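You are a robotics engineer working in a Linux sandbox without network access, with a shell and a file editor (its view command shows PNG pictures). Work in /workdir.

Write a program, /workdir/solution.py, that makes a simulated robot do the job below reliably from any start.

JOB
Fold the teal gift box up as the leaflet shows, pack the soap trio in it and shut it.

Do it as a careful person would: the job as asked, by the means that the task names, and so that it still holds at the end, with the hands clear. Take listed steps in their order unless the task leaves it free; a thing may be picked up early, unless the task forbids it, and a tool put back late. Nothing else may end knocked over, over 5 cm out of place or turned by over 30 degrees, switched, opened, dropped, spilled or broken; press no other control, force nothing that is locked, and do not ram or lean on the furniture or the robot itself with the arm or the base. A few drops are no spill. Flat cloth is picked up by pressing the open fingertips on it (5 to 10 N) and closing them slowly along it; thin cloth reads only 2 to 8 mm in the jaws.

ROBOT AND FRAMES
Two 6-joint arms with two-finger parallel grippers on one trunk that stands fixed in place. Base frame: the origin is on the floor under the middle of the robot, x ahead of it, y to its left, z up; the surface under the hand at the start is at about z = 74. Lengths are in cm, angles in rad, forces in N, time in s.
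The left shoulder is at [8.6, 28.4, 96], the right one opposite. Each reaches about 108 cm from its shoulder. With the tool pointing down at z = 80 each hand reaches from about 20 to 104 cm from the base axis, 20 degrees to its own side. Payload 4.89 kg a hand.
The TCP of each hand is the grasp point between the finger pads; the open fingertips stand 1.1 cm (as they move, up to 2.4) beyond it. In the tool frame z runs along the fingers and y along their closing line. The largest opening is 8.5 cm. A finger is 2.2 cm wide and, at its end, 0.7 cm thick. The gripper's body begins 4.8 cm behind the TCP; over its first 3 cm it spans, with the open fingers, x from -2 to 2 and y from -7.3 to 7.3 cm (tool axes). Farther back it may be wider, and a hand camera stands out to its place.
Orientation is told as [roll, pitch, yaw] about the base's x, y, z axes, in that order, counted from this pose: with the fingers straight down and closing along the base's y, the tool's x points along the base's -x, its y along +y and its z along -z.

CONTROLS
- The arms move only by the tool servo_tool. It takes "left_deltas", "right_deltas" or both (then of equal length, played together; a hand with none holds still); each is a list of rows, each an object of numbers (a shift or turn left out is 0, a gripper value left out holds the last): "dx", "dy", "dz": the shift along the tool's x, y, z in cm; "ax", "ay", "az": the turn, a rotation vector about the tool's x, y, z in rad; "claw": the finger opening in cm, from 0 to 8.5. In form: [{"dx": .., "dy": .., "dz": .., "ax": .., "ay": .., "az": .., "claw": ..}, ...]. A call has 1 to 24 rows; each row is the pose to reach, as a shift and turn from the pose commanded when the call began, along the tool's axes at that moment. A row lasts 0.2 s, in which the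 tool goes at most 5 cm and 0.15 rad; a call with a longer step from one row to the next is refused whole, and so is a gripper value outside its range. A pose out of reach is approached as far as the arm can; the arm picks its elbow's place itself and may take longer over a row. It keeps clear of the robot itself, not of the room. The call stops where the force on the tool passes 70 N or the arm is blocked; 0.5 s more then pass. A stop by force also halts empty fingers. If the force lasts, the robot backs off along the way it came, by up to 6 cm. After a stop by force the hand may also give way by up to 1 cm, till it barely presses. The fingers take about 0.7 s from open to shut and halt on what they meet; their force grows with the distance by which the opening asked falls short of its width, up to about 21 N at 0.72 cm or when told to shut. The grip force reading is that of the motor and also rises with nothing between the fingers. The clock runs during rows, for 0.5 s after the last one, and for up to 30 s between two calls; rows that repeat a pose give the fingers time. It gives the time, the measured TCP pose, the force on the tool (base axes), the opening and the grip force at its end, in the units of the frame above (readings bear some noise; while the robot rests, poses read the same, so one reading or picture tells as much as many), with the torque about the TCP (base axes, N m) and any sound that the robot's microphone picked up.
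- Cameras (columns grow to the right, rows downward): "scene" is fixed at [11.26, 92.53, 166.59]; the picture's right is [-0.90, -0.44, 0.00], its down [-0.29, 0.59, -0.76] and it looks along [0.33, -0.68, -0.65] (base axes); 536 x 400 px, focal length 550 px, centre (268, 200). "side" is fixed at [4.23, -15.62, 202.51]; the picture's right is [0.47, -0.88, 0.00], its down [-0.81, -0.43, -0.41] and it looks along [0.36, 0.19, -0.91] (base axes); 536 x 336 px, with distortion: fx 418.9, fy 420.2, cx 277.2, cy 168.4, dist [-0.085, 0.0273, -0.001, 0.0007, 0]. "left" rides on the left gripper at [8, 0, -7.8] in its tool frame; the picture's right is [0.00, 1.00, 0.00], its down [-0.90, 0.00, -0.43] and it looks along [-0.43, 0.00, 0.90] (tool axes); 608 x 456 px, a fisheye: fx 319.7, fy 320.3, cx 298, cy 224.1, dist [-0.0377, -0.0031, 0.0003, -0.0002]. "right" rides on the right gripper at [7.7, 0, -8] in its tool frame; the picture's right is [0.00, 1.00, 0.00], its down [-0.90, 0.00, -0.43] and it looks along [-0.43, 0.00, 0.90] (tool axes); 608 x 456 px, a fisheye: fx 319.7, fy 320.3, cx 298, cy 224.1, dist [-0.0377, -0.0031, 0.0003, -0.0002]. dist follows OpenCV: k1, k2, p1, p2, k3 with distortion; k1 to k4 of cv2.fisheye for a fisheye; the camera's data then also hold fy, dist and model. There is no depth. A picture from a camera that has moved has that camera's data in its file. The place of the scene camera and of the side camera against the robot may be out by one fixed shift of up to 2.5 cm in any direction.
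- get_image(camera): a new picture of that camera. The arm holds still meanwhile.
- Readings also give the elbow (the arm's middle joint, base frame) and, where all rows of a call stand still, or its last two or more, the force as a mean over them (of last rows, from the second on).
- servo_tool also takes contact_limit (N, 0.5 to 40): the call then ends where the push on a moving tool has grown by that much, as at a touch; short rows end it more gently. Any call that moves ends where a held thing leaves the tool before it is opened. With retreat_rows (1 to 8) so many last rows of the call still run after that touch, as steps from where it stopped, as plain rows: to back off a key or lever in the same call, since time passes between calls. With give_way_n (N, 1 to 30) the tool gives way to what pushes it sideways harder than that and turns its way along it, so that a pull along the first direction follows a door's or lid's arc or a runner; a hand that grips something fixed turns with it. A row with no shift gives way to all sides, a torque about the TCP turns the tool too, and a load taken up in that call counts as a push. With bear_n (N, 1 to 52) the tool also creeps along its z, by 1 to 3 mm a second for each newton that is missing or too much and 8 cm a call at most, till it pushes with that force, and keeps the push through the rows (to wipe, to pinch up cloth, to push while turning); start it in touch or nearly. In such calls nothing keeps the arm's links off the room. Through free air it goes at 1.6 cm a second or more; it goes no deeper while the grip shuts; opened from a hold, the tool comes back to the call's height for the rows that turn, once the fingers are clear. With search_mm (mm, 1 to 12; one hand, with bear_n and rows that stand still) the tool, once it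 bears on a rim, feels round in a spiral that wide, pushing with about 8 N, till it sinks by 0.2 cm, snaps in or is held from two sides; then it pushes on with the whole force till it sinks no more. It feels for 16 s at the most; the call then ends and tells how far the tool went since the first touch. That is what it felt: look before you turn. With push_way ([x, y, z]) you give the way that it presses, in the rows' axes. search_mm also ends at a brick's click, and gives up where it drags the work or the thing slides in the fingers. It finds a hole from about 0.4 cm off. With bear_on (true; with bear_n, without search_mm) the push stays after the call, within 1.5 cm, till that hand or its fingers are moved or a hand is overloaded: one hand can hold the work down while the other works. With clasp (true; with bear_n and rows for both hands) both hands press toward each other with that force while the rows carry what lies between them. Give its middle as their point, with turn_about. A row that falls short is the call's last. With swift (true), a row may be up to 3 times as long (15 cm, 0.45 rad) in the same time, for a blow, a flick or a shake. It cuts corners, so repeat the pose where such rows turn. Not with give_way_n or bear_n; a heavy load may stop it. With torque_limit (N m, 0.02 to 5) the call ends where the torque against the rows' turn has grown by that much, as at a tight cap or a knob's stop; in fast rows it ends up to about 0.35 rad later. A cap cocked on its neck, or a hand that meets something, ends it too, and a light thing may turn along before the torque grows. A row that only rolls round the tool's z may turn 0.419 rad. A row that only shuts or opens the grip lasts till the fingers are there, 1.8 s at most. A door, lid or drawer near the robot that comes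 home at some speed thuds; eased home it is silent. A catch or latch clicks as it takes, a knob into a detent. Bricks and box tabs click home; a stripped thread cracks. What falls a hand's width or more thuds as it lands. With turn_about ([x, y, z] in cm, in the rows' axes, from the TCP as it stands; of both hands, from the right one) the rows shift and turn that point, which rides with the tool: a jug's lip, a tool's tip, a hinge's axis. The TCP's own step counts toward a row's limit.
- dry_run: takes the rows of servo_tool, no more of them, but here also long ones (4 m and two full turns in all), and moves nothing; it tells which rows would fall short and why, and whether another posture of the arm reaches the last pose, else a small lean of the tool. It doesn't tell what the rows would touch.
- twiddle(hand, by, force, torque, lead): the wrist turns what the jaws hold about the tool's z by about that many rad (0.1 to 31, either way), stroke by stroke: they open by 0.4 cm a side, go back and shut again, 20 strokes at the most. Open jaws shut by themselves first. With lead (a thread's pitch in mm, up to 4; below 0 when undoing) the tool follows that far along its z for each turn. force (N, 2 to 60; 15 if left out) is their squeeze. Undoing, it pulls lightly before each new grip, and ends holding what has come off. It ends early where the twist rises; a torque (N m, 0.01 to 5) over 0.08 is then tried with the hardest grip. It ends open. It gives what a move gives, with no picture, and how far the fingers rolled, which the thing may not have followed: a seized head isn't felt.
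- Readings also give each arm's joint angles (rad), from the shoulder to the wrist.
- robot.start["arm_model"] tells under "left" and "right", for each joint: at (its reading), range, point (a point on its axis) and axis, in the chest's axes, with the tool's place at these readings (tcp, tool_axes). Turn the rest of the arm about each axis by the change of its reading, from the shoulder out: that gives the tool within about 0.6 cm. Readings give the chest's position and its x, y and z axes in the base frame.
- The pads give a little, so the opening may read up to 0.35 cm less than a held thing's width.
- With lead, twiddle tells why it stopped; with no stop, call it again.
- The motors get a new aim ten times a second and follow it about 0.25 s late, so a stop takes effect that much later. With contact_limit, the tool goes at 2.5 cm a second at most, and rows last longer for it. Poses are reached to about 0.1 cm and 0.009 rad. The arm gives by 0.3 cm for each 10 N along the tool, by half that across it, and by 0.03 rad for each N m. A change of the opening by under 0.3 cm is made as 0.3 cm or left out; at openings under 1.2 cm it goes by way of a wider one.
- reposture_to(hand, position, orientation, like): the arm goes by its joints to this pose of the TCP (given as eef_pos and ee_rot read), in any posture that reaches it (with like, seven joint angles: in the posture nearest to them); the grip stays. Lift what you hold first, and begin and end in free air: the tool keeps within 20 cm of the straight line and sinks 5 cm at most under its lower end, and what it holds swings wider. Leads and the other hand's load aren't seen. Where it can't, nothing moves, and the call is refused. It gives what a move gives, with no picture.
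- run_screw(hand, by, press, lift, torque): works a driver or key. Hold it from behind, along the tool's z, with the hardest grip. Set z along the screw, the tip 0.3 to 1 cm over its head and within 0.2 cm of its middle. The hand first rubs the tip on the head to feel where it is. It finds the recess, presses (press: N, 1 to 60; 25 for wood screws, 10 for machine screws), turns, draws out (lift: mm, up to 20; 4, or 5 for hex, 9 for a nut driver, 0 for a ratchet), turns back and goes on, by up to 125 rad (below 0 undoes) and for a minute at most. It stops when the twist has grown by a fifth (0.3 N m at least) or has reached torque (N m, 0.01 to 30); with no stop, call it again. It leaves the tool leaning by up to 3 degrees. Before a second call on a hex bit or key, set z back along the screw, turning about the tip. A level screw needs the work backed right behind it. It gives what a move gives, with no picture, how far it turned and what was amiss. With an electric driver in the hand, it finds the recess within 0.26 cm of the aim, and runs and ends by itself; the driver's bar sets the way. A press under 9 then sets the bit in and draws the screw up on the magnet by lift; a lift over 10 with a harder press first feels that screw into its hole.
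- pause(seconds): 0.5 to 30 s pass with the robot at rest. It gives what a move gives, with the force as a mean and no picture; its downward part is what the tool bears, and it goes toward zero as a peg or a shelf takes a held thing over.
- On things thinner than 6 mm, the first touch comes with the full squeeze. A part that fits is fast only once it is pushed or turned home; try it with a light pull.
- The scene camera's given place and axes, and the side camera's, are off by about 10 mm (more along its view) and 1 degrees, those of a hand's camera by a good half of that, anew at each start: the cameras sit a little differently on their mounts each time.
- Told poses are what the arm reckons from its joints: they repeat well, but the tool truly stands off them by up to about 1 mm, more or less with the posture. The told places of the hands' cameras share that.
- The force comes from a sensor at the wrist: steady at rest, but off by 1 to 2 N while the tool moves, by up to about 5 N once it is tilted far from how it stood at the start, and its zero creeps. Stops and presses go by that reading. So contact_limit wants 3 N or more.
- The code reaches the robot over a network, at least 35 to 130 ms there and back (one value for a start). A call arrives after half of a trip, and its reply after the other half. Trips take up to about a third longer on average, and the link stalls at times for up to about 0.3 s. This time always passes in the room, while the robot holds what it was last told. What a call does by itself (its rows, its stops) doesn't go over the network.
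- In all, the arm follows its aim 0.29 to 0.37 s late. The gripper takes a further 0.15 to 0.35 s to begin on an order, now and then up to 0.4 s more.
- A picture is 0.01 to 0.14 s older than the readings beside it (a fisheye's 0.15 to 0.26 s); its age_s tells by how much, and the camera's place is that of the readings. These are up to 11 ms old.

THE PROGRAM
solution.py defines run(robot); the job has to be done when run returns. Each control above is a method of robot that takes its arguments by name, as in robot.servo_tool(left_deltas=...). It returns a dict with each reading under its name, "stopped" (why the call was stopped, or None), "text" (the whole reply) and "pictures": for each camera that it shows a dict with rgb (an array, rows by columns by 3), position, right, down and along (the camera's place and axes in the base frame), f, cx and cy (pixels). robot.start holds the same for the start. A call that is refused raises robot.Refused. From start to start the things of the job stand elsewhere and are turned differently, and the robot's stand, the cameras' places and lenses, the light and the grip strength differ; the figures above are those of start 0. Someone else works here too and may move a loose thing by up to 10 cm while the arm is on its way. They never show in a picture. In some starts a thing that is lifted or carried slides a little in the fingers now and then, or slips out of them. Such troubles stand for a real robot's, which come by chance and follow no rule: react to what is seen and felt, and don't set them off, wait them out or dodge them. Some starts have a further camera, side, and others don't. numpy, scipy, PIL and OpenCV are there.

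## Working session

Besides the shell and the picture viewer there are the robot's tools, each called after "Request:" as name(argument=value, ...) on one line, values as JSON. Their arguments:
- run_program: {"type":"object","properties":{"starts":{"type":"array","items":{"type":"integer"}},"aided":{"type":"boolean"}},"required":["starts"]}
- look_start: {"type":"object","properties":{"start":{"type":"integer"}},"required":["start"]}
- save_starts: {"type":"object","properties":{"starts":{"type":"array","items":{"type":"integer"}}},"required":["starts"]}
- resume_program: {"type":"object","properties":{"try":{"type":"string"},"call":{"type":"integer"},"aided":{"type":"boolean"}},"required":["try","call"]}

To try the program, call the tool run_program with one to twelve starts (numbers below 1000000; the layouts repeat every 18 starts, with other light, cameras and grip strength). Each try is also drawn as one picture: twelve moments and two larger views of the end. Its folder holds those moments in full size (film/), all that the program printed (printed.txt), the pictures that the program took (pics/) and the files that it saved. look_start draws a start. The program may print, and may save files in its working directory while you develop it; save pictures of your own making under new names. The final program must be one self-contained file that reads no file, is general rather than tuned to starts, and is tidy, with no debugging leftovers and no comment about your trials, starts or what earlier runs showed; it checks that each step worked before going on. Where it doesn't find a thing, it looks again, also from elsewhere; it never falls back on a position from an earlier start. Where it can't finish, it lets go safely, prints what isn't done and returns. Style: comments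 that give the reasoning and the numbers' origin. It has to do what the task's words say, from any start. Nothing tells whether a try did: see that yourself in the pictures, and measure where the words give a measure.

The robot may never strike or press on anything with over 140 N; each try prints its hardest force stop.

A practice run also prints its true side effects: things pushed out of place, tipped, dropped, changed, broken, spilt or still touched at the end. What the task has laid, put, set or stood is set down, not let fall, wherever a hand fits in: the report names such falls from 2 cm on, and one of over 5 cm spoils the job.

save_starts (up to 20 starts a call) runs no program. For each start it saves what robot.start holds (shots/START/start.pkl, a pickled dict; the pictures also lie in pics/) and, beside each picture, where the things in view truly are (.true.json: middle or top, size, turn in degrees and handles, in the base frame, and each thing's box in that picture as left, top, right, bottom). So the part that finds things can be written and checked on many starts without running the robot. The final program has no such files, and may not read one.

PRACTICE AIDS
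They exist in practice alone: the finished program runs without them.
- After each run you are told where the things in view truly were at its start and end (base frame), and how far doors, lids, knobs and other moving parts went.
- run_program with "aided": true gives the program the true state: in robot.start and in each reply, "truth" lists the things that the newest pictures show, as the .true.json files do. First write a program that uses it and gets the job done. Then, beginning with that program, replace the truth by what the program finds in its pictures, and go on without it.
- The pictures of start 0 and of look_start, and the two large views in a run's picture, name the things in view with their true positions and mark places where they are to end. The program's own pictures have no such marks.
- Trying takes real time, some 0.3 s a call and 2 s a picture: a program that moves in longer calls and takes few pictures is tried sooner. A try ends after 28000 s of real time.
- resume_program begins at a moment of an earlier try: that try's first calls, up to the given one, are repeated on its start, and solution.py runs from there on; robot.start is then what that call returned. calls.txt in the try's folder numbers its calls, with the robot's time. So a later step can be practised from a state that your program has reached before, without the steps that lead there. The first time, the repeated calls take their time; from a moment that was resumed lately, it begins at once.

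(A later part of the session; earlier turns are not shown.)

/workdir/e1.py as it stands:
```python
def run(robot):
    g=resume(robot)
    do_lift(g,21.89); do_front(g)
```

```bash
cd /workdir && ls && wc -l lib.py e1.py geo.py && cat lib.py
```

```text
__pycache__
cam.py
e1.py
geo.py
lib.py
ll.sh
mk.sh
mont.py
pics
runs
shots
solution.py
start0
t.py
tt.sh
v
  382 lib.py
    3 e1.py
   98 geo.py
  483 total
import math
import numpy as np
from scipy.spatial.transform import Rotation as Ro
np.set_printoptions(suppress=True)
def log(*a):
    with open('log.txt','a') as f: print(*a,file=f)
R0=np.diag([-1.,1,-1])
HANDS=('left','right')
def rot(rpy): return Ro.from_euler('xyz',rpy).as_matrix()@R0
def A(*a): return np.array(a,float)
def unit(v): v=np.array(v,float); return v/np.linalg.norm(v)
def rv(axis,deg): return Ro.from_rotvec(unit(axis)*math.radians(deg)).as_matrix()
def frame(z,y):
    z=unit(z); y=np.array(y,float); y=unit(y-z*(y@z)); return np.column_stack([np.cross(y,z),y,z])
def framex(z,x):
    z=unit(z); x=np.array(x,float); x=unit(x-z*(x@z)); return np.column_stack([x,np.cross(z,x),z])
SHORT={'front wall':'F','back wall':'B','left front ear':'LFe','right front ear':'RFe','left back ear':'LBe','right back ear':'RBe',
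 'left outer wall':'Lo','left wall top':'Lt','left inner wall':'Li','right outer wall':'Ro','right wall top':'Rt','right inner wall':'Ri',
 'lid':'lid','left lid wing':'Lw','right lid wing':'Rw','tuck flap':'tuck'}
class Rig:
    def __init__(s,robot):
        s.robot=robot; s.r=robot.start; s.n=0
        s.p={h:A(*s.r[h+'_eef_pos']) for h in HANDS}
        s.R={h:rot(s.r[h+'_ee_rot']) for h in HANDS}
        s.claw={h:float(min(8.5,s.r[h+'_width'])) for h in HANDS}
        s.O=A(0,0,0); s.M=np.eye(3); s.T={}
        if 'truth' in s.r: s.take_truth(s.r)
    def take_truth(s,r):
        tr=r['truth']; tr=tr['things'] if isinstance(tr,dict) else tr
        s.new={t['name'].replace('teal gift box ',''):t for t in tr}
        s.T.update(s.new)
    def true_frame(s):
        b=s.T['teal gift box']; c=A(*b['centre']); a=math.radians(b['yaw'])
        loc={'front wall':(0,-5.65),'back wall':(0,5.65),'left outer wall':(-9.32,0),'right outer wall':(9.32,0),'teal gift box':(0,0)}
        P=[];Q=[]
        for k,v in loc.items():
            if k in s.new: P.append(v); Q.append(s.new[k].get('pivot',s.new[k]['centre'])[:2])
        if 'back wall' in s.new and abs(s.new['back wall']['now'])<1 and 'tuck flap' in s.new and abs(s.new.get('lid',{'now':9})['now'])<1:
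            P.append((0,21.92)); Q.append(s.new['tuck flap']['pivot'][:2])
        P=np.array(P);Q=np.array(Q)
        if len(P)>=3:
            p=P-P.mean(0);q=Q-Q.mean(0)
            a=math.atan2((p[:,0]*q[:,1]-p[:,1]*q[:,0]).sum(),(p*q).sum())
        s.M=rv((0,0,1),math.degrees(a))
        o=Q.mean(0)-s.M[:2,:2]@P.mean(0) if len(P) else c[:2]
        s.O=A(o[0],o[1],74.0)
    def look(s,tag='',cams=('side',)):
        N={}
        for c in cams:
            r=s.robot.get_image(camera=c); s.n+=1
            if 'truth' in r: s.take_truth(r); N.update(s.new)
        s.new=N
        b=N.get('teal gift box')
        log(f'[{s.n}] LOOK {tag}:',(b['centre'],b['yaw'],b['tilt']) if b else None,' '.join(f"{v}={N[k]['now']:.0f}" for k,v in SHORT.items() if k in N))
        return r
    def meas(s,h): return s.M.T@(A(*s.r[h+'_eef_pos'])-s.O), s.M.T@rot(s.r[h+'_ee_rot'])
    def cmd(s,h): return s.M.T@(s.p[h]-s.O), s.M.T@s.R[h]
    def force(s,h): return s.M.T@A(*s.r[h+'_contact_force'])
    def show(s,tag='',hands=HANDS):
        o=f'[{s.n}] {tag}'
        for h in hands:
            p,R=s.meas(h); c,Rc=s.cmd(h)
            o+=f" | {h[0]} p={p.round(2)} e={(p-c).round(2)} er={np.linalg.norm(Ro.from_matrix(R@Rc.T).as_rotvec()):.3f} F={s.force(h).round(1)} w={s.r[h+'_width']}"
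        extra=[l for l in s.r['text'].split('\n') if not l.startswith(('clock','left','right','chest'))]
        log(o,(s.r['stopped'] or '')[:60],[e[:200] for e in extra if not e.startswith('stopped')] or '')
    def sync(s,h):
        s.p[h]=A(*s.r[h+'_eef_pos']); s.R[h]=rot(s.r[h+'_ee_rot'])
    def play(s,tracks,**kw):
        n=max(len(t) for t in tracks.values())
        for i in range(0,n,24):
            args={};last={}
            for h,t in tracks.items():
                rows=[]
                for k in range(i,min(n,i+24)):
                    p,R,c=t[min(k,len(t)-1)]
                    p=s.O+s.M@p; R=s.M@R
                    d=s.R[h].T@(p-s.p[h]); w=Ro.from_matrix(s.R[h].T@R).as_rotvec()
                    row=dict(zip(('dx','dy','dz','ax','ay','az'),map(float,np.r_[d,w])))
                    if c is not None: row['claw']=float(c); s.claw[h]=c
                    rows.append(row)
                args[h+'_deltas']=rows; last[h]=(p,R)
            s.r=s.robot.servo_tool(**args,**kw); s.n+=1
            for h in tracks: s.p[h],s.R[h]=last[h]
            if s.r['stopped'] or 'bear_n' in kw:
                for h in tracks: s.sync(h)
            if s.r['stopped']: return False
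        return True
    def path(s,h,ways,step=3.0,turn=0.12):
        p0,Ra=s.cmd(h); out=[]
        for w in ways:
            p=A(*w[0]); R=w[1] if len(w)>1 and w[1] is not None else Ra; c=w[2] if len(w)>2 else None
            dv=Ro.from_matrix(R@Ra.T).as_rotvec()
            n=max(1,math.ceil(max(np.linalg.norm(p-p0)/step,np.linalg.norm(dv)/turn)-1e-6))
            for k in range(1,n+1): out.append((p0+(p-p0)*k/n,Ro.from_rotvec(dv*k/n).as_matrix()@Ra,c))
            p0,Ra=p,R
        return out
    def go(s,h,*ways,step=3.0,turn=0.12,**kw):
        return s.play({h:s.path(h,ways,step,turn)},**kw)
    def go2(s,L,Rr,step=3.0,turn=0.12,**kw):
        return s.play({'left':s.path('left',L,step,turn),'right':s.path('right',Rr,step,turn)},**kw)
    def wait(s,t=0.5):
        s.r=s.robot.pause(seconds=t); s.n+=1
def tipz(w): return 2.36-5.657+math.sqrt(5.7**2-(w/2-0.7)**2)
def at(pt,R,loc): return A(*pt)-R@A(*loc)
U,V,Z=np.eye(3)
D=frame((0,0,-1),(-1,0,0))

def tip_pts(w=0):
    t=tipz(w); P=[]
    for sg in (-1,1):
        for x in (-1.1,1.1):
            P+=[(x,sg*w/2,t),(x,sg*(w/2+.4),t-.03),(x,sg*(w/2+1.2),t-.76)]
    return np.array(P)
def low(R,w=0):
    P=tip_pts(w)@R.T; z=P[:,2]; m=z<z.min()+0.02
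    return P[m].mean(0)
def hold(g,h,uv,R,n=10,z=0.28,w=0):
    p=A(uv[0],uv[1],z)-low(R,w)
    g.go(h,(p+0.15*Z,R,w),step=1.5)
    g.go(h,(p+0.15*Z,R),(p+0.15*Z,R),bear_n=n,bear_on=True,push_way=[float(x) for x in R.T@-Z])
def hook(inw,t):
    t=math.radians(t); return frame(-Z*math.cos(t)+inw*math.sin(t),-inw*math.cos(t)-Z*math.sin(t))
def angles(g,thr=.4): return ' '.join(f"{v}={g.new[k]['now']:.0f}" for k,v in SHORT.items() if k in g.new and abs(g.new[k]['now'])>thr)
def scoop(g,h,edge,inw,N,L,angs,flip=1,dbg=None):
    R=framex(-Z,-inw*flip); e=(-1.1*flip,0,2.36); E=A(edge[0],edge[1],0)
    g.go(h,(at(E-inw*.7+4*Z,R,e),R,0),(at(E-inw*.7+.5*Z,R,e),R,0))
    g.go(h,(at(E-inw*.7-.5*Z,R,e),R),step=.1,contact_limit=3)
    p=g.cmd(h)[0]; log('scoop z',p[2].round(2))
    p=p+inw*.7
    g.go(h,(p,R),(p,R),(p,R),(p,R),bear_n=N,push_way=[float(x) for x in R.T@inw],bear_on=True)
    a0=0
    for a in angs:
        t0,t1=math.radians(a0),math.radians(a); tm=(t0+t1)/2
        d=L*(inw*(math.cos(t0)-math.cos(t1))+Z*(math.sin(t1)-math.sin(t0)))
        way=inw*math.cos(tm)-Z*math.sin(tm)
        g.go(h,(g.cmd(h)[0]+d,R),step=.2,bear_n=N,push_way=[float(x) for x in R.T@way],bear_on=True)
        F=-g.force(h); q=g.meas(h)[0]-p
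        if dbg: g.take_truth(g.robot.get_image(camera=dbg))
        way=inw*math.cos(t1)-Z*math.sin(t1); up=inw*math.sin(t1)+Z*math.cos(t1)
        log('  a %d adv %.2f dz %.2f C %.1f T %.1f'%(a,q@inw,q[2],F@way,F@up),angles(g) if dbg else '')
        a0=a
        if F@way<2: break
    g.go(h,(g.cmd(h)[0]-inw*2+Z*1.5,R))

# ---------------- second generation helpers
def tilt(R,**k):
    for a,d in k.items(): R=rv({'u':U,'v':V,'z':Z}[a[0]],d)@R
    return R
def cs(a): return math.cos(math.radians(a)),math.sin(math.radians(a))
def side_of(h): return 1 if h=='right' else -1
def other(h): return 'left' if h=='right' else 'right'
def fl(v): return [float(x) for x in v]
def _sync(s,h):
    R=rot(s.r[h+'_ee_rot']); F=R.T@(A(*s.r[h+'_contact_force'])-s.bias[h])
    s.p[h]=A(*s.r[h+'_eef_pos'])-R@(F*A(.015,.015,.03))
Rig.bias={'left':np.zeros(3),'right':np.zeros(3)}
Rig.sync=_sync
def tare(g,h):
    g.bias[h]=A(*g.r[h+'_contact_force']); g.p[h]=A(*g.r[h+'_eef_pos']); g.R[h]=rot(g.r[h+'_ee_rot'])
def net(g,h): return g.M.T@(A(*g.r[h+'_contact_force'])-g.bias[h])
def bear(g,h,ways,n,way,**kw):
    R=g.cmd(h)[1]; b=-(g.M.T@g.bias[h])@way
    return g.go(h,*ways,bear_n=float(np.clip(n+b,1,52)),push_way=fl(R.T@way),bear_on=True,**kw)
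def press(g,h,uv,R,n=30,w=0,z=.28):
    p=A(uv[0],uv[1],z)-low(R,w)
    g.go(h,(p+.6*Z,R,w),(p+.6*Z,R,w),step=2); tare(g,h)
    g.go(h,(p+.05*Z,R),step=.3)
    bear(g,h,[(p+.05*Z,R)]*4,n,-Z)
def rise(g,h,d=3.,way=None):
    p,R=g.cmd(h); g.go(h,(p+d*(Z if way is None else way),R),step=2); tare(g,h)
def home(g,*hs):
    P={h:[((side_of(h)*22,0,20),D)] for h in hs}
    g.play({h:g.path(h,P[h],4,.14) for h in hs})
    for h in hs: tare(g,h)
def scoop2(g,h,edge,inw,N,L,angs,flip=1,w=0,dbg=None):
    R=framex(-Z,-inw*flip); e=(-1.1*flip,0,tipz(w)); E=A(edge[0],edge[1],0)
    g.go(h,(at(E-inw*.8+6*Z,R,e),R,w),(at(E-inw*.8+.6*Z,R,e),R,w),(at(E-inw*.8+.6*Z,R,e),R,w)); tare(g,h)
    g.go(h,(at(E-inw*.8-.5*Z,R,e),R),step=.1,contact_limit=3)
    p=g.meas(h)[0]; log('scoop z',(p[2]-tipz(w)).round(2),net(g,h).round(1))
    z=p[2]; p=at(E-inw*.1,R,e); p[2]=z-.3
    g.go(h,(p,R),step=.4)
    bear(g,h,[(p,R)]*6,N,inw); p=g.meas(h)[0]; log(' edge at',((p+R@e-E)@inw).round(2),'z',(p[2]-tipz(w)).round(2),net(g,h).round(1))
    a0=0
    for a in angs:
        c0,s0=cs(a0); c1,s1=cs(a); cm,sm=cs((a+a0)/2)
        bear(g,h,[(g.cmd(h)[0]+L*(inw*(c0-c1)+Z*(s1-s0)),R)],N if a0<20 else N*.7,inw*cm-Z*sm,step=.25)
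        F=-net(g,h); q=g.meas(h)[0]-p
        if dbg: g.take_truth(g.robot.get_image(camera=dbg)); g.n+=1
        log('  a %d adv %.2f dz %.2f C %.1f T %.1f'%(a,q@inw,q[2],F@(inw*c1-Z*s1),F@(inw*s1+Z*c1)),angles(g) if dbg else '')
        a0=a
    return R,e,p+R@e
def setframe(g,O,yaw): g.O=A(*O); g.M=rv(Z,yaw)
def park(g,xy):
    t=g.T['soap trio']; c=A(*t['centre'][:2],74); y=(t['yaw']+180)%180-180
    setframe(g,c,y); h='right'
    g.go(h,((0,0,14),D@rv(Z,90),8.5),step=4,turn=.14)
def drag(g,O,yaw,n=8):
    P={h:A(side_of(h)*12,0,.28+tipz(0)) for h in HANDS}
    g.play({h:g.path(h,[(P[h]+10*Z,D,0),(P[h]+.6*Z,D,0),(P[h]+.6*Z,D,0)],4,.14) for h in HANDS})
    for h in HANDS: tare(g,h)
    g.play({h:[(P[h],D,0)]*4 for h in HANDS},bear_n=n); g.show('drag0')
    y0=math.degrees(math.atan2(g.M[1,0],g.M[0,0])); d=g.M.T@(A(*O)-g.O); k=int(max(abs(yaw-y0)/2.5,np.linalg.norm(d)/.8,2))
    P={h:g.cmd(h)[0] for h in HANDS}
    g.play({h:[(rv(Z,(yaw-y0)*f)@P[h]+d*f,rv(Z,(yaw-y0)*f)@D,0) for f in np.arange(1,k+1)/k] for h in HANDS},bear_n=n); g.show('drag1')
    g.play({h:g.path(h,[(g.cmd(h)[0]+8*Z,)]) for h in HANDS})
    for h in HANDS: tare(g,h)
    setframe(g,O,yaw)
DS=tilt(D,z=90)   # camera to the right, fingers closing along v
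def grab_soap(g):
    t=g.T['soap trio']; O,M=g.O,g.M; y=(t['yaw']+180)%180-180
    setframe(g,(*t['centre'][:2],74),y); h='right'
    g.go(h,((0,0,14),DS,8.5),((0,0,2.7),DS),step=4,turn=.14)
    g.go(h,((0,0,2.7),DS,0)); g.show('soap',[h]); g.go(h,((0,0,4),DS),step=1)
    g.O,g.M=O,M
def resume(robot,cams=('side',)):
    g=Rig(robot)
    for h in HANDS: g.sync(h)
    g.look('resume',cams); g.true_frame(); return g
def peek(g,tag,h=None,cam='side'):
    g.take_truth(g.robot.get_image(camera=cam)); g.n+=1
    log(f'[{g.n}]',tag,(g.meas(h)[0].round(2),net(g,h).round(1)) if h else '',angles(g))
TIP=2.36
def lean(yaw,t,d):
    """tool turned by yaw from D (camera direction: 0 front, 90 right), body leaning t deg toward direction d (same scale)"""
    c,s=cs(d); return rv(np.cross(Z,A(s,-c,0)),t)@rv(Z,yaw)@D
def mirror(ways,s):
    if s>0: return ways
    S=np.diag([-1.,1,1]); Y=np.diag([1.,-1,1])
    return [(S@A(*w[0]),S@w[1]@Y)+tuple(w[2:]) for w in ways]
def tipat(pt,R,w=0): return (A(*pt)-R[:,2]*tipz(w),R,w)
def back_push():
    W=[]
    for th,r,t,k in ((40,20.9,20,1.5),(55,20.9,25,2),(70,20.9,25,3),(85,17,25,0),(100,14,25,0),(115,11,25,0),(130,9,20,0),(145,8,10,0),(160,7,0,0),(173,7,0,0)):
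        c,s=cs(th); R=lean(0,t,180); n=A(0,s,-c)*.14
        e=(1.1,0,TIP-k); W.append((at(A(0,5.65+r*c,.14+r*s)+n,R,e),R,0,th))
    return W
def front_push():
    W=[]
    for th,r in ((25,5.3),(50,5.3),(75,5.3),(90,4.3),(110,4.3),(130,4.3),(150,4.3),(165,4.3),(177,4.3)):
        c,s=cs(th); n=A(0,-s,-c)*.14; P=A(2.6,-5.63-r*c,.14+r*s)+n
        if th<90: P[2]=min(P[2]-1.2,3.8)
        W.append((at(P,D,(-1.1,0,TIP)),D,0,th))
    return W
def ear_push(sv):
    W=[]
    for ph,du,dv in ((0,3.7,-2.6),(0,3.7,-1.3),(35,3.8,.5),(65,2.9,2.3),(90,1.4,3.2),(120,-.5,3.6),(150,-2.3,3.2),(170,-3.4,1.9),(178,-3.6,1.0)):
        if sv<0: R=D
        else: R=lean(np.interp(ph,(0,90,180),(130,85,0)),np.interp(ph,(0,90,180),(35,30,22)),np.interp(ph,(0,90,180),(130,85,0)))
        W.append(tipat((8.99+du,sv*(5.64-dv),1.9),R)+(ph,))
    return W
def hold_at(g,h,uv,R,n=35,w=0,via=None):
    p=A(*uv,.28)-low(R,w)
    g.go(h,(p+7*Z,R,w),step=4,turn=.14); press(g,h,uv,R,n,w)
def do_tuck(g,dbg=None):
    h='right'
    hold_at(g,"left",(-3,16),lean(0,45,-75),45); g.show('hold',['left'])
    g.go(h,((16,26,12),D,0),step=4,turn=.14)
    R,e,E=scoop3(g,h,(0,26.55),-V,20,4.6,flip=-1)
    v0=E[1]-4.63
    g.go(h,(at((0,v0+1.8,3.1),R,e),R),(at((0,v0-.9,3.1),R,e),R),step=.7); peek(g,'tuck',h)
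    g.go(h,((0,v0+5,7),R),((12,24,14),R)); peek(g,'tuck rest',h)
    return v0
def do_lift(g,v0):
    h='right'
    rise(g,'left',5); hold_at(g,'left',(-2,-2),lean(0,45,-70),35); g.show('hold',['left'])
    P=A(0,v0,3.1)
    g.go(h,(P+9*Z+.4*V,DS,8.5),(P+.4*V,DS),step=3,turn=.14); tare(g,h)
    g.go(h,(P+.2*V,DS,6),(P+.1*V,DS,4),(P,DS,2),(P,DS,0),(P,DS,0),(P,DS,0)); g.show('pinched',[h]); peek(g,'pinched',h)
    C=A(0,v0-16.27,.14); loc=(0,0,2.96)
    for th in (10,20,35,50,70,85,100):
        c,s=cs(th); R=tilt(DS,u=max(0,th-85)); r=16.27+.1+th*.003
        g.go(h,(at(C+r*A(0,c,s),R,loc),R),step=1); peek(g,'lift%d'%th,h)
    g.wait(5)
    c,s=cs(70); g.go(h,(at(C+16.4*A(0,c,s),DS,loc),DS),step=1); p=g.cmd(h)[0]
    g.go(h,(p,DS,8.5),(p,DS,8.5),(p+7*Z,DS)); peek(g,'let go',h)
def scoop3(g,h,edge,inw,N,L,flip=1,w=0,top=48):
    R=framex(-Z,-inw*flip); e=(-1.1*flip,0,tipz(w)); E=A(edge[0],edge[1],0); z=None
    for k in range(3):
        g.go(h,(at(E-inw*.8+(6 if k==0 else 4)*Z,R,e),R,w),(at(E-inw*.8+.5*Z,R,e),R,w),(at(E-inw*.8+.5*Z,R,e),R,w),turn=.14); tare(g,h)
        if z is None:
            g.go(h,(at(E-inw*.8-.5*Z,R,e),R),step=.1,contact_limit=3); z=g.meas(h)[0][2]
        p=at(E-inw*.8,R,e); p[2]=z-.3
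        g.go(h,(p,R),(p+.7*inw,R),step=.4); p=p+.7*inw
        bear(g,h,[(p,R)]*5,N,inw); p=g.meas(h)[0]; log(' edge at',((p+R@e-E)@inw).round(2),'z',round(z-tipz(w),2),(p[2]-tipz(w)).round(2),net(g,h).round(1))
        a0=0; ok=True
        for a in (16,32,top):
            c0,s0=cs(a0); c1,s1=cs(a); cm,sm=cs((a+a0)/2)
            bear(g,h,[(g.cmd(h)[0]+L*(inw*(c0-c1)+Z*(s1-s0))+Z*(.2 if a0==0 else 0),R)],N if a<40 else .8*N,inw*cm-Z*sm,step=.35)
            F=-net(g,h); q=g.meas(h)[0]-p
            log('  a %d adv %.2f dz %.2f C %.1f T %.1f'%(a,q@inw,q[2],F@(inw*c1-Z*s1),F@(inw*s1+Z*c1))); a0=a
            if F@inw<2: ok=False; break
        if ok: return R,e,p+R@e
        g.go(h,(g.cmd(h)[0]+2*Z,R)); N+=3
    raise RuntimeError('scoop')
def ways(W): return [w[:3] for w in W]
def do_front(g):
    h='right'
    p,R=g.cmd('left'); bear(g,'left',[(p,R)]*2,10,-Z); p=g.cmd('left')[0]
    bear(g,'left',[(p+6.5*V,R)],10,-Z,step=1); rise(g,'left',4)
    g.go(h,((16,-8,22),D,3),step=4,turn=.14)
    g.look('dragged',('side','right')); g.true_frame()
    hold_at(g,'left',(-1.5,3),lean(0,42,-105),45); g.show('hold',['left'])
    g.go(h,((10,-13,10),D,3),step=4,turn=.14)
    R,e,E=scoop3(g,h,(0,-10.93),V,21,5.3,w=3)
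    v0=E[1]+5.3
    g.go(h,(at((0,v0-1.9,3.5),R,e),R),step=.7); peek(g,'front',h)
    g.go(h,((0,v0-8,7),R),((14,-10,14),R,0)); peek(g,'front rest',h)
def side_hold(g,h,n=25):
    s=side_of(h); R=lean(90*s,20,90*s)
    hold_at(g,h,(17.9*s,0),R,n,6)
def do_walls(g,t=5):
    h='right'
    rise(g,'left',8); g.go('left',((-14,0,16),)); side_hold(g,'left')
    W=ways(back_push()); p=W[0][0]
    g.go(h,((20,10,24),D,0),((14,p[1]+1,22),W[0][1]),((0,p[1]+1,22),),(p+V,),step=4,turn=.14); tare(g,h)
    for k in (slice(0,3),slice(3,6),slice(6,9),slice(9,10)):
        g.go(h,*W[k],step=1.2); peek(g,'back',h)
    g.wait(t); peek(g,'held',h)
    g.go(h,*W[::-1][1:7],step=2); g.go(h,(g.cmd(h)[0]+A(0,6,10),),((18,8,26),D),step=3); peek(g,'back rest',h)
    W=ways(front_push()); p=W[0][0]
    g.go(h,((12,-12,14),D,0),(p+A(0,-1.2,4),),(p-1.2*V,),step=4,turn=.14); tare(g,h)
    for k in (slice(0,4),slice(4,7),slice(7,9)):
        g.go(h,*W[k],step=.8); peek(g,'front',h)
    g.wait(t); peek(g,'held',h)
    g.go(h,*W[::-1][1:6],step=1.5); g.go(h,(g.cmd(h)[0]+A(0,-3,2),),((14,-10,12),D),step=3); peek(g,'front rest',h)
def lidpose(C,th,dr=.25):
    c,s=cs(th); R=tilt(DS,u=max(0,th-85)*.5)
    return (at(C+(16.27+dr)*A(0,c,s),R,(0,0,2.96)),R)
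def do_lift(g,v0):
    h='right'
    rise(g,'left',5); hold_at(g,'left',(-2,-2),lean(0,45,-75),35)
    P=A(0,v0,3.1)
    g.go(h,(P+9*Z+.4*V,DS,8.5),(P+.4*V,DS),step=3,turn=.14); tare(g,h)
    g.go(h,(P+.2*V,DS,6),(P+.1*V,DS,4),(P,DS,2),(P,DS,0),(P,DS,0),(P,DS,0)); g.show('pinched',[h])
    C=A(0,v0-16.27,.14)
    g.go(h,*[lidpose(C,th) for th in range(5,91,5)],step=1.5); peek(g,'lift',h)
    g.go(h,*[lidpose(C,th,.1) for th in range(80,45,-10)],step=3); peek(g,'neutral',h)
    rise(g,'left',3); g.go('left',((-14,-2,8),)); side_hold(g,'left'); peek(g,'side hold',h)
    g.go(h,*[lidpose(C,th) for th in range(55,121,5)],step=1.5); peek(g,'120',h)
    g.go(h,*[lidpose(C,th) for th in (125,130,135,140,143)],step=1.5); peek(g,'143',h)
    g.wait(5); peek(g,'held',h)
    g.go(h,*[lidpose(C,th,.1) for th in range(135,74,-10)],step=3); p,R=g.cmd(h)
    g.go(h,(p,R,8.5),(p,R,8.5),(p+7*Z,R)); peek(g,'let go',h)
    p,R=g.cmd('left'); bear(g,'left',[(p,R)]*2,10,-Z); p=g.cmd('left')[0]
    bear(g,'left',[(p+10*V,R)],10,-Z,step=1.5); rise(g,'left',4)
    g.go(h,((16,-2,27),DS,0),((16,-8,22),D,0),step=4,turn=.14)
    g.look('dragged',('side','right')); g.true_frame()
def scoop4(g,h,edge,inw,N,L,R,top=48):
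    """R: tool with a vertical side face toward inw"""
    e=R.T@low(R); e[0]=1.1*np.sign(R[:,0]@inw); E=A(edge[0],edge[1],0); z=None
    for k in range(3):
        g.go(h,(at(E-inw*.8+(6 if k==0 else 4)*Z,R,e),R,0),(at(E-inw*.8+.5*Z,R,e),R),(at(E-inw*.8+.5*Z,R,e),R),turn=.14); tare(g,h)
        if z is None:
            g.go(h,(at(E-inw*.8-.5*Z,R,e),R),step=.1,contact_limit=3); z=g.meas(h)[0][2]
        p=at(E-inw*.8,R,e); p[2]=z-.3
        g.go(h,(p,R),(p+.7*inw,R),step=.4); p=p+.7*inw
        bear(g,h,[(p,R)]*5,N,inw); p=g.meas(h)[0]; log(' edge at',((p+R@e-E)@inw).round(2),'z',round(z+(R@e)[2],2),(p+R@e)[2].round(2),net(g,h).round(1))
        a0=0; ok=True
        for a in (16,32,top):
            c0,s0=cs(a0); c1,s1=cs(a); cm,sm=cs((a+a0)/2)
            bear(g,h,[(g.cmd(h)[0]+L*(inw*(c0-c1)+Z*(s1-s0))+Z*(.1 if a0==0 else 0),R)],N if a<40 else .8*N,inw*cm-Z*sm,step=.35)
            F=-net(g,h); q=g.meas(h)[0]-p
            log('  a %d adv %.2f dz %.2f C %.1f T %.1f'%(a,q@inw,q[2],F@(inw*c1-Z*s1),F@(inw*s1+Z*c1))); a0=a
            if F@inw<2: ok=False; break
        if ok: return e,p+R@e
        g.go(h,(g.cmd(h)[0]+2*Z,R)); N+=3
    raise RuntimeError('scoop')
RF=lean(0,20,90); HF=lean(0,42,-90); HFP=(.5,1.5)
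def front_ways(v0,e):
    W=[]
    for th,r in ((70,3.2),(90,3.6),(110,4.0),(125,4.2),(135,4.2),(143,4.2)):
        c,s=cs(th); W.append((at(A(2.7,v0-r*c-.14*s,.14+r*s-.14*c)+(V*-.6 if th==70 else 0),RF,e),RF,0,th))
    return W
def do_front(g):
    h='right'
    hold_at(g,'left',HFP,HF,45); g.show('hold',['left'])
    g.go(h,((10,-13,10),RF,0),step=4,turn=.14)
    e,E=scoop4(g,h,(2.7,-10.93),V,21,5.3,RF)
    W=ways(front_ways(E[1]+5.3,e))
    g.go(h,*W[:3],step=.7); peek(g,'front',h)
    g.go(h,*W[3:],step=.7); peek(g,'front',h); g.wait(5); peek(g,'held',h)
    g.go(h,*W[::-1][1:],step=1.5); g.go(h,((4,-12,7),),((14,-12,12),)); peek(g,'front rest',h)
```

```bash
cd /workdir && cat e1.py && cat geo.py && cat mk.sh ll.sh tt.sh && cat mont.py cam.py
```

```text
def run(robot):
    g=resume(robot)
    do_lift(g,21.89); do_front(g)
# offline clearance model: arms as capsules, gripper as boxes, blank as point cloud
import pickle, numpy as np, cv2
from lib import *
AM=pickle.load(open('/workdir/shots/0/start.pkl','rb'))['arm_model']
CH=A(0,0,96); J=[0,1,3,4,5,6]
def fk(h,q):
    m=AM[h]; R=np.eye(3); t=np.zeros(3); P=[];X=[]
    for j,a in zip(J,q):
        p=A(*m['point'][j]); ax=unit(m['axis'][j]); P.append(R@p+t+CH); X.append(R@ax)
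        Q=Ro.from_rotvec(ax*(a-m['at'][j])).as_matrix(); t=t+R@(p-Q@p); R=R@Q
    return R@A(*m['tcp'])+t+CH, R@np.array(m['tool_axes']).T, P, X
def ik(h,p,R,q=None):
    q=np.array([AM[h]['at'][j] for j in J]) if q is None else q.copy()
    p0,Ra,_,_=fk(h,q); dv=Ro.from_matrix(R@Ra.T).as_rotvec()
    for f in list(np.linspace(0.05,1,20))+[1]*8:
        pt=p0+(p-p0)*f; Rt=Ro.from_rotvec(dv*f).as_matrix()@Ra
        c,Rc,P,X=fk(h,q); e=np.r_[pt-c,30*Ro.from_matrix(Rt@Rc.T).as_rotvec()]
        Jm=np.array([np.r_[np.cross(x,c-o),30*x] for o,x in zip(P,X)]).T
        q+=np.linalg.solve(Jm.T@Jm+.01*np.eye(6),Jm.T@e)
    lim=min(min(a-AM[h]['range'][j][0],AM[h]['range'][j][1]-a) for j,a in zip(J,q))
    return q,np.linalg.norm(e),lim
def caps(h,q):
    c,R,P,X=fk(h,q); n=unit(P[1]-P[0]); z=R[:,2]
    off=(P[2]-P[1])@n; el=P[2]-n*off; w1=P[3]; fa=w1+n*((P[2]-w1)@n)
    w1c=w1+n*((P[5]-w1)@n); d=unit(P[5]-w1c)
    return [(P[0]-16*Z,P[0]+2*Z,6),(P[0],P[1]+1*n,6),(P[1],el,5.5),(el+1*n,P[2],6),(P[2],fa,4.3),(fa-1.5*n,w1c,4),(w1c-2*d,P[5],4),(P[5]-2*z,c-13*z,4)]
def boxes(w):
    t=tipz(w); B=[]; ym=6.5+1.3*w/8.5
    for s in (-1,1):
        f=lambda x,y0,y1,z0,z1:B.append((A(0,s*(y0+y1)/2,(z0+z1)/2),A(x,(y1-y0)/2,(z1-z0)/2)))
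        f(1.1,w/2,w/2+.8,t-.5,t); f(1.1,w/2,w/2+1.3,t-4.2,t-.5)
        for k in range(5):
            z1=t-4.2-k*(t+3.3)/5; z0=z1-(t+3.3)/5
            f(1.5 if k<3 else 2,w/2*(1-k/5),w/2+2.7+(ym-w/2-2.7)*(k+.7)/5,z0,z1)
        f(2,0,ym,-9.3,-7.5)
    B+=[(A(0,0,-7),A(2,3,2.2)),(A(0,0,-11.7),A(3.6,3.6,2.5)),(A(8.4,0,-10.2),A(1.9,2.1,2.25)),(A(5,0,-12.5),A(2,1.5,1)),(A(-4.5,0,-10),A(1.5,2.5,2.2))]
    return B
def sdf(w,p,R,P,skip=0):
    Q=(P-p)@R; d=np.full(len(P),99.)
    for i,(c,hs) in enumerate(boxes(w)):
        if skip and i<16 and i%8<2: continue
        q=np.abs(Q-c)-hs; d=np.minimum(d,np.linalg.norm(np.maximum(q,0),axis=1)+np.minimum(q.max(1),0))
    return d
def gpts(w,p,R):
    g=np.array([(a,b,c) for a in (-1,0,1) for b in (-1,0,1) for c in (-1,0,1)])
    return np.concatenate([c+g*hs for c,hs in boxes(w)])@R.T+p
def cpts(C): return np.concatenate([np.column_stack([np.linspace(a,b,12),np.full(12,r)]) for a,b,r in C])
def mir(P,s): return [(s*u,v) for u,v in P]
def panels(a):
    g=lambda k:a.get(k,0); out={}
    def child(T,pt,ax,deg):
        R,t=T; p=A(pt[0],pt[1],.14); Q=rv(ax,deg); return R@Q, t+R@(p-Q@p)
    def put(k,T,poly): out[k]=np.array([(u,v,.14) for u,v in poly])@T[0].T+T[1]
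    I=(np.eye(3),np.zeros(3)); put('floor',I,[(-9.32,-5.63),(9.32,-5.63),(9.32,5.65),(-9.32,5.65)])
    for k,sv in (('F',-1),('B',1)):
        T=child(I,(0,5.64*sv),U*sv,g(k)); put(k,T,[(-8.99,5.64*sv),(8.99,5.64*sv),(8.99,10.94*sv),(-8.99,10.94*sv)])
        for n,s in (('L',-1),('R',1)):
            E=child(T,(8.99*s,0),-V*s,g(n+k+'e')); put(n+k+'e',E,[(s*u,sv*v) for u,v in ((8.99,5.85),(13.97,5.85),(13.97,9.05),(11.8,10.45),(8.99,10.65))])
    L=child(T,(0,10.95),U,g('lid')); put('lid',L,[(-8.19,10.95),(8.19,10.95),(8.19,21.92),(-8.19,21.92)])
    put('tuck',child(L,(0,21.92),U,g('tuck')),[(-7.9,21.92),(7.9,21.92),(7.9,25),(6.4,26.55),(-6.4,26.55),(-7.9,25)])
    for n,s in (('L',-1),('R',1)):
        put(n+'w',child(L,(8.19*s,0),-V*s,g(n+'w')),mir([(8.19,11.3),(11,13),(12.5,15),(12.9,19.5),(8.19,21.3)],s))
        T=I
        for k,u0,u1,hv in (('o',9.32,14.62,5.8),('t',14.62,15.31,5.6),('i',15.31,20.35,5.3)):
            T=child(T,(u0*s,0),-V*s,g(n+k)); put(n+k,T,mir([(u0,-hv),(u1,-hv),(u1,hv),(u0,hv)],s))
    return out
def ppts(P):
    c=P.mean(0); E=np.concatenate([np.linspace(a,b,max(2,int(np.linalg.norm(a-b)/.5))) for a,b in zip(P,np.roll(P,-1,0))])
    return np.concatenate([c+(E-c)*f for f in (1,.8,.6,.4,.2)])
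M0=rv(Z,-90)
def check(tag,L=None,Rr=None,ang={},O=(38,12,74),leaf=31,thr=1.5,out=None):
    O=A(*O); G={};s=tag+':'; PN=panels(ang)
    for h,x in (('left',L),('right',Rr)):
        if x is None: continue
        p,R,w=x; p=A(*p); q,e,lim=ik(h,O+M0@p,M0@R); C=[(M0.T@(a-O),M0.T@(b-O),r) for a,b,r in caps(h,q)]
        G[h]=(p,R,w,C,gpts(w,p,R)); s+=f" {h[0]}["+(f' UNREACH {e:.1f}' if e>.1 else '')+(f' lim {lim:.2f}' if lim<.3 else '')
        for k,P in PN.items():
            Q=ppts(P); d=sdf(w,p,R,Q,1).min()-.14
            if d<thr: s+=f' {k}:{d:.1f}'
            d=sdf(w,p,R,Q).min()-.14
            if d<.3: s+=f' ({k}:{d:.1f})'
        S=cpts(C[4:]); Pn=np.r_[np.column_stack([G[h][4],np.zeros(len(G[h][4]))]),S]
        d=(Pn[:,2]-Pn[:,3])[27*16:].min()
        if d<3: s+=f' table:{d:.1f}'
        dl=np.maximum((leaf+Pn[:,2]*.36-Pn[:,1])*.94,Pn[:,2]-26.5)-Pn[:,3]
        if dl.min()<3: s+=f' leaf:{dl.min():.1f}'
        X=Pn[:,1]+O[0]-Pn[:,3]; db=np.maximum(X-15,Pn[:,2]-Pn[:,3]-7)
        if db.min()<4: s+=f' beam:{db.min():.1f}'
        S0=cpts(C[:3]); d=(np.linalg.norm(Pn[:,None,:3]-S0[None,:,:3],axis=2)-Pn[:,None,3]-S0[None,:,3])[np.r_[:len(G[h][4]),-24:0]].min()
        if d<5: s+=f' self:{d:.1f}'
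        s+=']'
    if len(G)==2:
        a,b=G['left'],G['right']; Sa,Sb=cpts(a[3]),cpts(b[3])
        gg=min(sdf(a[2],a[0],a[1],b[4]).min(),sdf(b[2],b[0],b[1],a[4]).min())
        aa=(np.linalg.norm(Sa[:,None,:3]-Sb[None,:,:3],axis=2)-Sa[:,None,3]-Sb[None,:,3]).min()
        ga=min((sdf(a[2],a[0],a[1],Sb[:,:3])-Sb[:,3]).min(),(sdf(b[2],b[0],b[1],Sa[:,:3])-Sa[:,3]).min())
        s+=f' grip-grip {gg:.1f} grip-arm {ga:.1f} arm-arm {aa:.1f}'
    print(s)
#!/bin/bash
cd /workdir; cat lib.py "$@" > solution.py; python3 -m py_compile solution.py
#!/bin/bash
cd /workdir; d=$(ls -d runs/* | sort | tail -${2:-1} | head -1); echo $d; cat $d/log.txt | cut -c1-${1:-240}; tail -5 $d/printed.txt
python3 t.py | sed 's/ (floor:[-0-9.]*)//; s/grip-grip/gg/; s/grip-arm/ga/; s/arm-arm/aa/'
import cv2, numpy as np, sys
def mont(files,out,cols,scale=1.0):
    ims=[cv2.imread(f) if isinstance(f,str) else f for f in files]
    ims=[cv2.resize(i,None,fx=scale,fy=scale,interpolation=cv2.INTER_AREA if scale<1 else cv2.INTER_CUBIC) for i in ims]
    h=max(i.shape[0] for i in ims); w=max(i.shape[1] for i in ims)
    rows=(len(ims)+cols-1)//cols
    M=np.zeros((rows*h,cols*w,3),np.uint8)
    for k,i in enumerate(ims):
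        r,c=divmod(k,cols); M[r*h:r*h+i.shape[0],c*w:c*w+i.shape[1]]=i
    cv2.imwrite(out,M)
if __name__=='__main__':
    mont(sys.argv[4:],sys.argv[1],int(sys.argv[2]),float(sys.argv[3]))
import numpy as np, cv2, json
def load(f):
    c=json.load(open(f[:-4]+'.json')); c['rgb']=cv2.imread(f)[:,:,::-1].copy(); return c
def project(c,P):
    d=np.asarray(P,float)-np.array(c['position'])
    x=d@np.array(c['right']);y=d@np.array(c['down']);z=d@np.array(c['along'])
    if c.get('model')=='fisheye':
        r=np.hypot(x,y); t=np.arctan2(r,z); k=c['dist']; t2=t*t
        td=t*(1+t2*(k[0]+t2*(k[1]+t2*(k[2]+t2*k[3])))); s=td/np.maximum(r,1e-9); a,b=x*s,y*s
    else:
        a,b=x/z,y/z
        if 'dist' in c:
            k1,k2,p1,p2,k3=c['dist']; r2=a*a+b*b; s=1+r2*(k1+r2*(k2+r2*k3))
            a,b=a*s+2*p1*a*b+p2*(r2+2*a*a),b*s+p1*(r2+2*b*b)+2*p2*a*b
    return np.stack([c['cx']+c['f']*a,c['cy']+c.get('fy',c['f'])*b],-1)
def ortho(c,O,U,V,ur,vr,ppc=20,grid=0):
    us=np.arange(ur[0],ur[1],1/ppc); vs=np.arange(vr[1],vr[0],-1/ppc)
    P=np.array(O)+us[None,:,None]*np.array(U)+vs[:,None,None]*np.array(V)
    q=project(c,P).astype(np.float32)
    im=cv2.remap(c['rgb'],q[...,0],q[...,1],cv2.INTER_CUBIC)[:,:,::-1].copy()
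    if grid:
        ov=im.copy()
        for u in range(int(np.ceil(ur[0])),int(ur[1])+1,grid):
            x=int(round((u-ur[0])*ppc)); cv2.line(ov,(x,0),(x,im.shape[0]),(0,255,255) if u%5==0 else (255,255,255),1)
            if u%5==0: cv2.putText(im,str(u),(x+2,12),0,.45,(0,0,255),2)
        for v in range(int(np.ceil(vr[0])),int(vr[1])+1,grid):
            y=int(round((vr[1]-v)*ppc)); cv2.line(ov,(0,y),(im.shape[1],y),(0,255,255) if v%5==0 else (255,255,255),1)
            if v%5==0: cv2.putText(im,str(v),(2,y-2),0,.45,(0,0,255),2)
        im=cv2.addWeighted(im,.75,ov,.25,0)
    return im
```

Request:
resume_program(try="024_start1", call=41, aided=true)

```text
start 1: the program crashed; ended at 158 s after 58 calls; force stops 0; side effects: soap box is still touched; picture: runs/026_start1/film.png
truly, at the start (base frame, cm): teal gift box middle [39.3, 22.1, 74.1], turned -88.0 degrees; soap trio middle [49.3, -8.7, 75.4], turned -147.0 degrees; teal gift box inside top [39.7, 22.1, 74.3], turned -88.0 degrees; teal gift box right lid wing middle [56.1, 12.5, 74.1], turned to 0.0 degrees (shut 90.0, open 0.0); teal gift box right back ear middle [47.8, 10.9, 74.1], turned to 0.0 degrees (shut 90.0, open 0.0); leaflet middle [81.5, 4.7, 87.3], turned -91.0 degrees; teal gift box left lid wing middle [55.5, 32.7, 74.1], turned to 0.0 degrees (shut 90.0, open 0.0); teal gift box left back ear middle [47.1, 33.8, 74.1], turned to 0.0 degrees (shut 90.0, open 0.0); teal gift box left inner wall middle [38.8, 40.0, 74.1], turned to 0.0 degrees (shut 90.0, open 0.0); teal gift box right inner wall middle [39.8, 4.2, 74.1], turned to 0.0 degrees (shut 90.0, open 0.0); teal gift box right wall top middle [39.7, 7.2, 74.1], turned to 0.0 degrees (shut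 90.0, open 0.0); teal gift box left wall top middle [38.8, 37.1, 74.1], turned to 0.0 degrees (shut 90.0, open 0.0); teal gift box right outer wall middle [39.6, 10.1, 74.1], turned to -0.0 degrees (shut 90.0, open 0.0); teal gift box left outer wall middle [38.9, 34.1, 74.1], turned to -0.0 degrees (shut 90.0, open 0.0); teal gift box lid middle [55.7, 22.6, 74.1], turned to -0.0 degrees (shut 90.0, open 0.0); teal gift box back wall middle [47.6, 22.4, 74.1], turned to -0.0 degrees (shut 90.0, open 0.0)
truly, at the end (base frame, cm): teal gift box middle [42.6, 3.7, 74.1], turned -89.0 degrees; soap trio middle [52.1, -31.1, 75.4], turned -90.0 degrees; teal gift box inside top [43.0, 3.7, 74.3], turned -89.0 degrees; teal gift box back wall middle [49.1, 3.9, 76.7], turned to 72.9 degrees (shut 90.0, open 0.0); teal gift box front wall middle [34.4, 3.5, 74.2], turned to 1.0 degrees (shut 90.0, open 0.0); teal gift box right front ear middle [34.8, -8.0, 74.2], turned to 0.2 degrees (shut 90.0, open 0.0); teal gift box lid middle [51.4, 3.9, 84.5], turned to 0.6 degrees (shut 90.0, open 0.0); teal gift box left outer wall middle [42.3, 15.7, 74.2], turned to 0.7 degrees (shut 90.0, open 0.0); teal gift box left back ear middle [48.8, 15.3, 76.5], turned to -1.1 degrees (shut 90.0, open 0.0); teal gift box right outer wall middle [43.0, -8.3, 74.2], turned to 0.2 degrees (shut 90.0, open 0.0); teal gift box right back ear middle [49.4, -7.6, 76.5], turned to -1.1 degrees (shut 90.0, open 0.0); teal gift box left front ear middle [34.2, 14.9, 74.2], turned to 0.1 degrees (shut 90.0, open 0.0); teal gift box left wall top middle [42.3, 18.7, 74.2], turned to 0.0 degrees (shut 90.0, open 0.0); teal gift box left lid wing middle [51.2, 14.0, 84.6], turned to 0.4 degrees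 (shut 90.0, open 0.0); teal gift box right lid wing middle [51.7, -6.2, 84.6], turned to 0.1 degrees (shut 90.0, open 0.0); teal gift box right wall top middle [43.0, -11.3, 74.2], turned to 0.2 degrees (shut 90.0, open 0.0)
truly, parts that move: teal gift box right lid wing turns from 90 (shut) to 0 (open) degrees: 0 at the start, 0 to 0.1 on the way, 0.1 at the end; teal gift box right back ear turns from 90 (shut) to 0 (open) degrees: 0 at the start, -1.1 to 0 on the way, -1.1 at the end; teal gift box left lid wing turns from 90 (shut) to 0 (open) degrees: 0 at the start, 0 to 0.4 on the way, 0.4 at the end; teal gift box left back ear turns from 90 (shut) to 0 (open) degrees: 0 at the start, -4.2 to 0.1 on the way, -1.1 at the end; teal gift box left inner wall turns from 90 (shut) to 0 (open) degrees: 0 at the start, 0 to 1.5 on the way, 0 at the end; teal gift box right inner wall turns from 90 (shut) to 0 (open) degrees: 0 at the start, 0 to 0.2 on the way, 0.2 at the end; teal gift box right wall top turns from 90 (shut) to 0 (open) degrees: 0 at the start, -0.2 to 0.3 on the way, 0.2 at the end; teal gift box left wall top turns from 90 (shut) to 0 (open) degrees: 0 at the start, -0.3 to 1 on the way, 0 at the end
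Traceback (most recent call last):
  File "solution.py", line 385, in run
    do_lift(g,21.89); do_front(g)
                      ~~~~~~~~^^^
  File "solution.py", line 378, in do_front
    e,E=scoop4(g,h,(2.7,-10.93),V,21,5.3,RF)
        ~~~~~~^^^^^^^^^^^^^^^^^^^^^^^^^^^^^^
  File "solution.py", line 367, in scoop4
    raise RuntimeError('scoop')
RuntimeError: scoop
```

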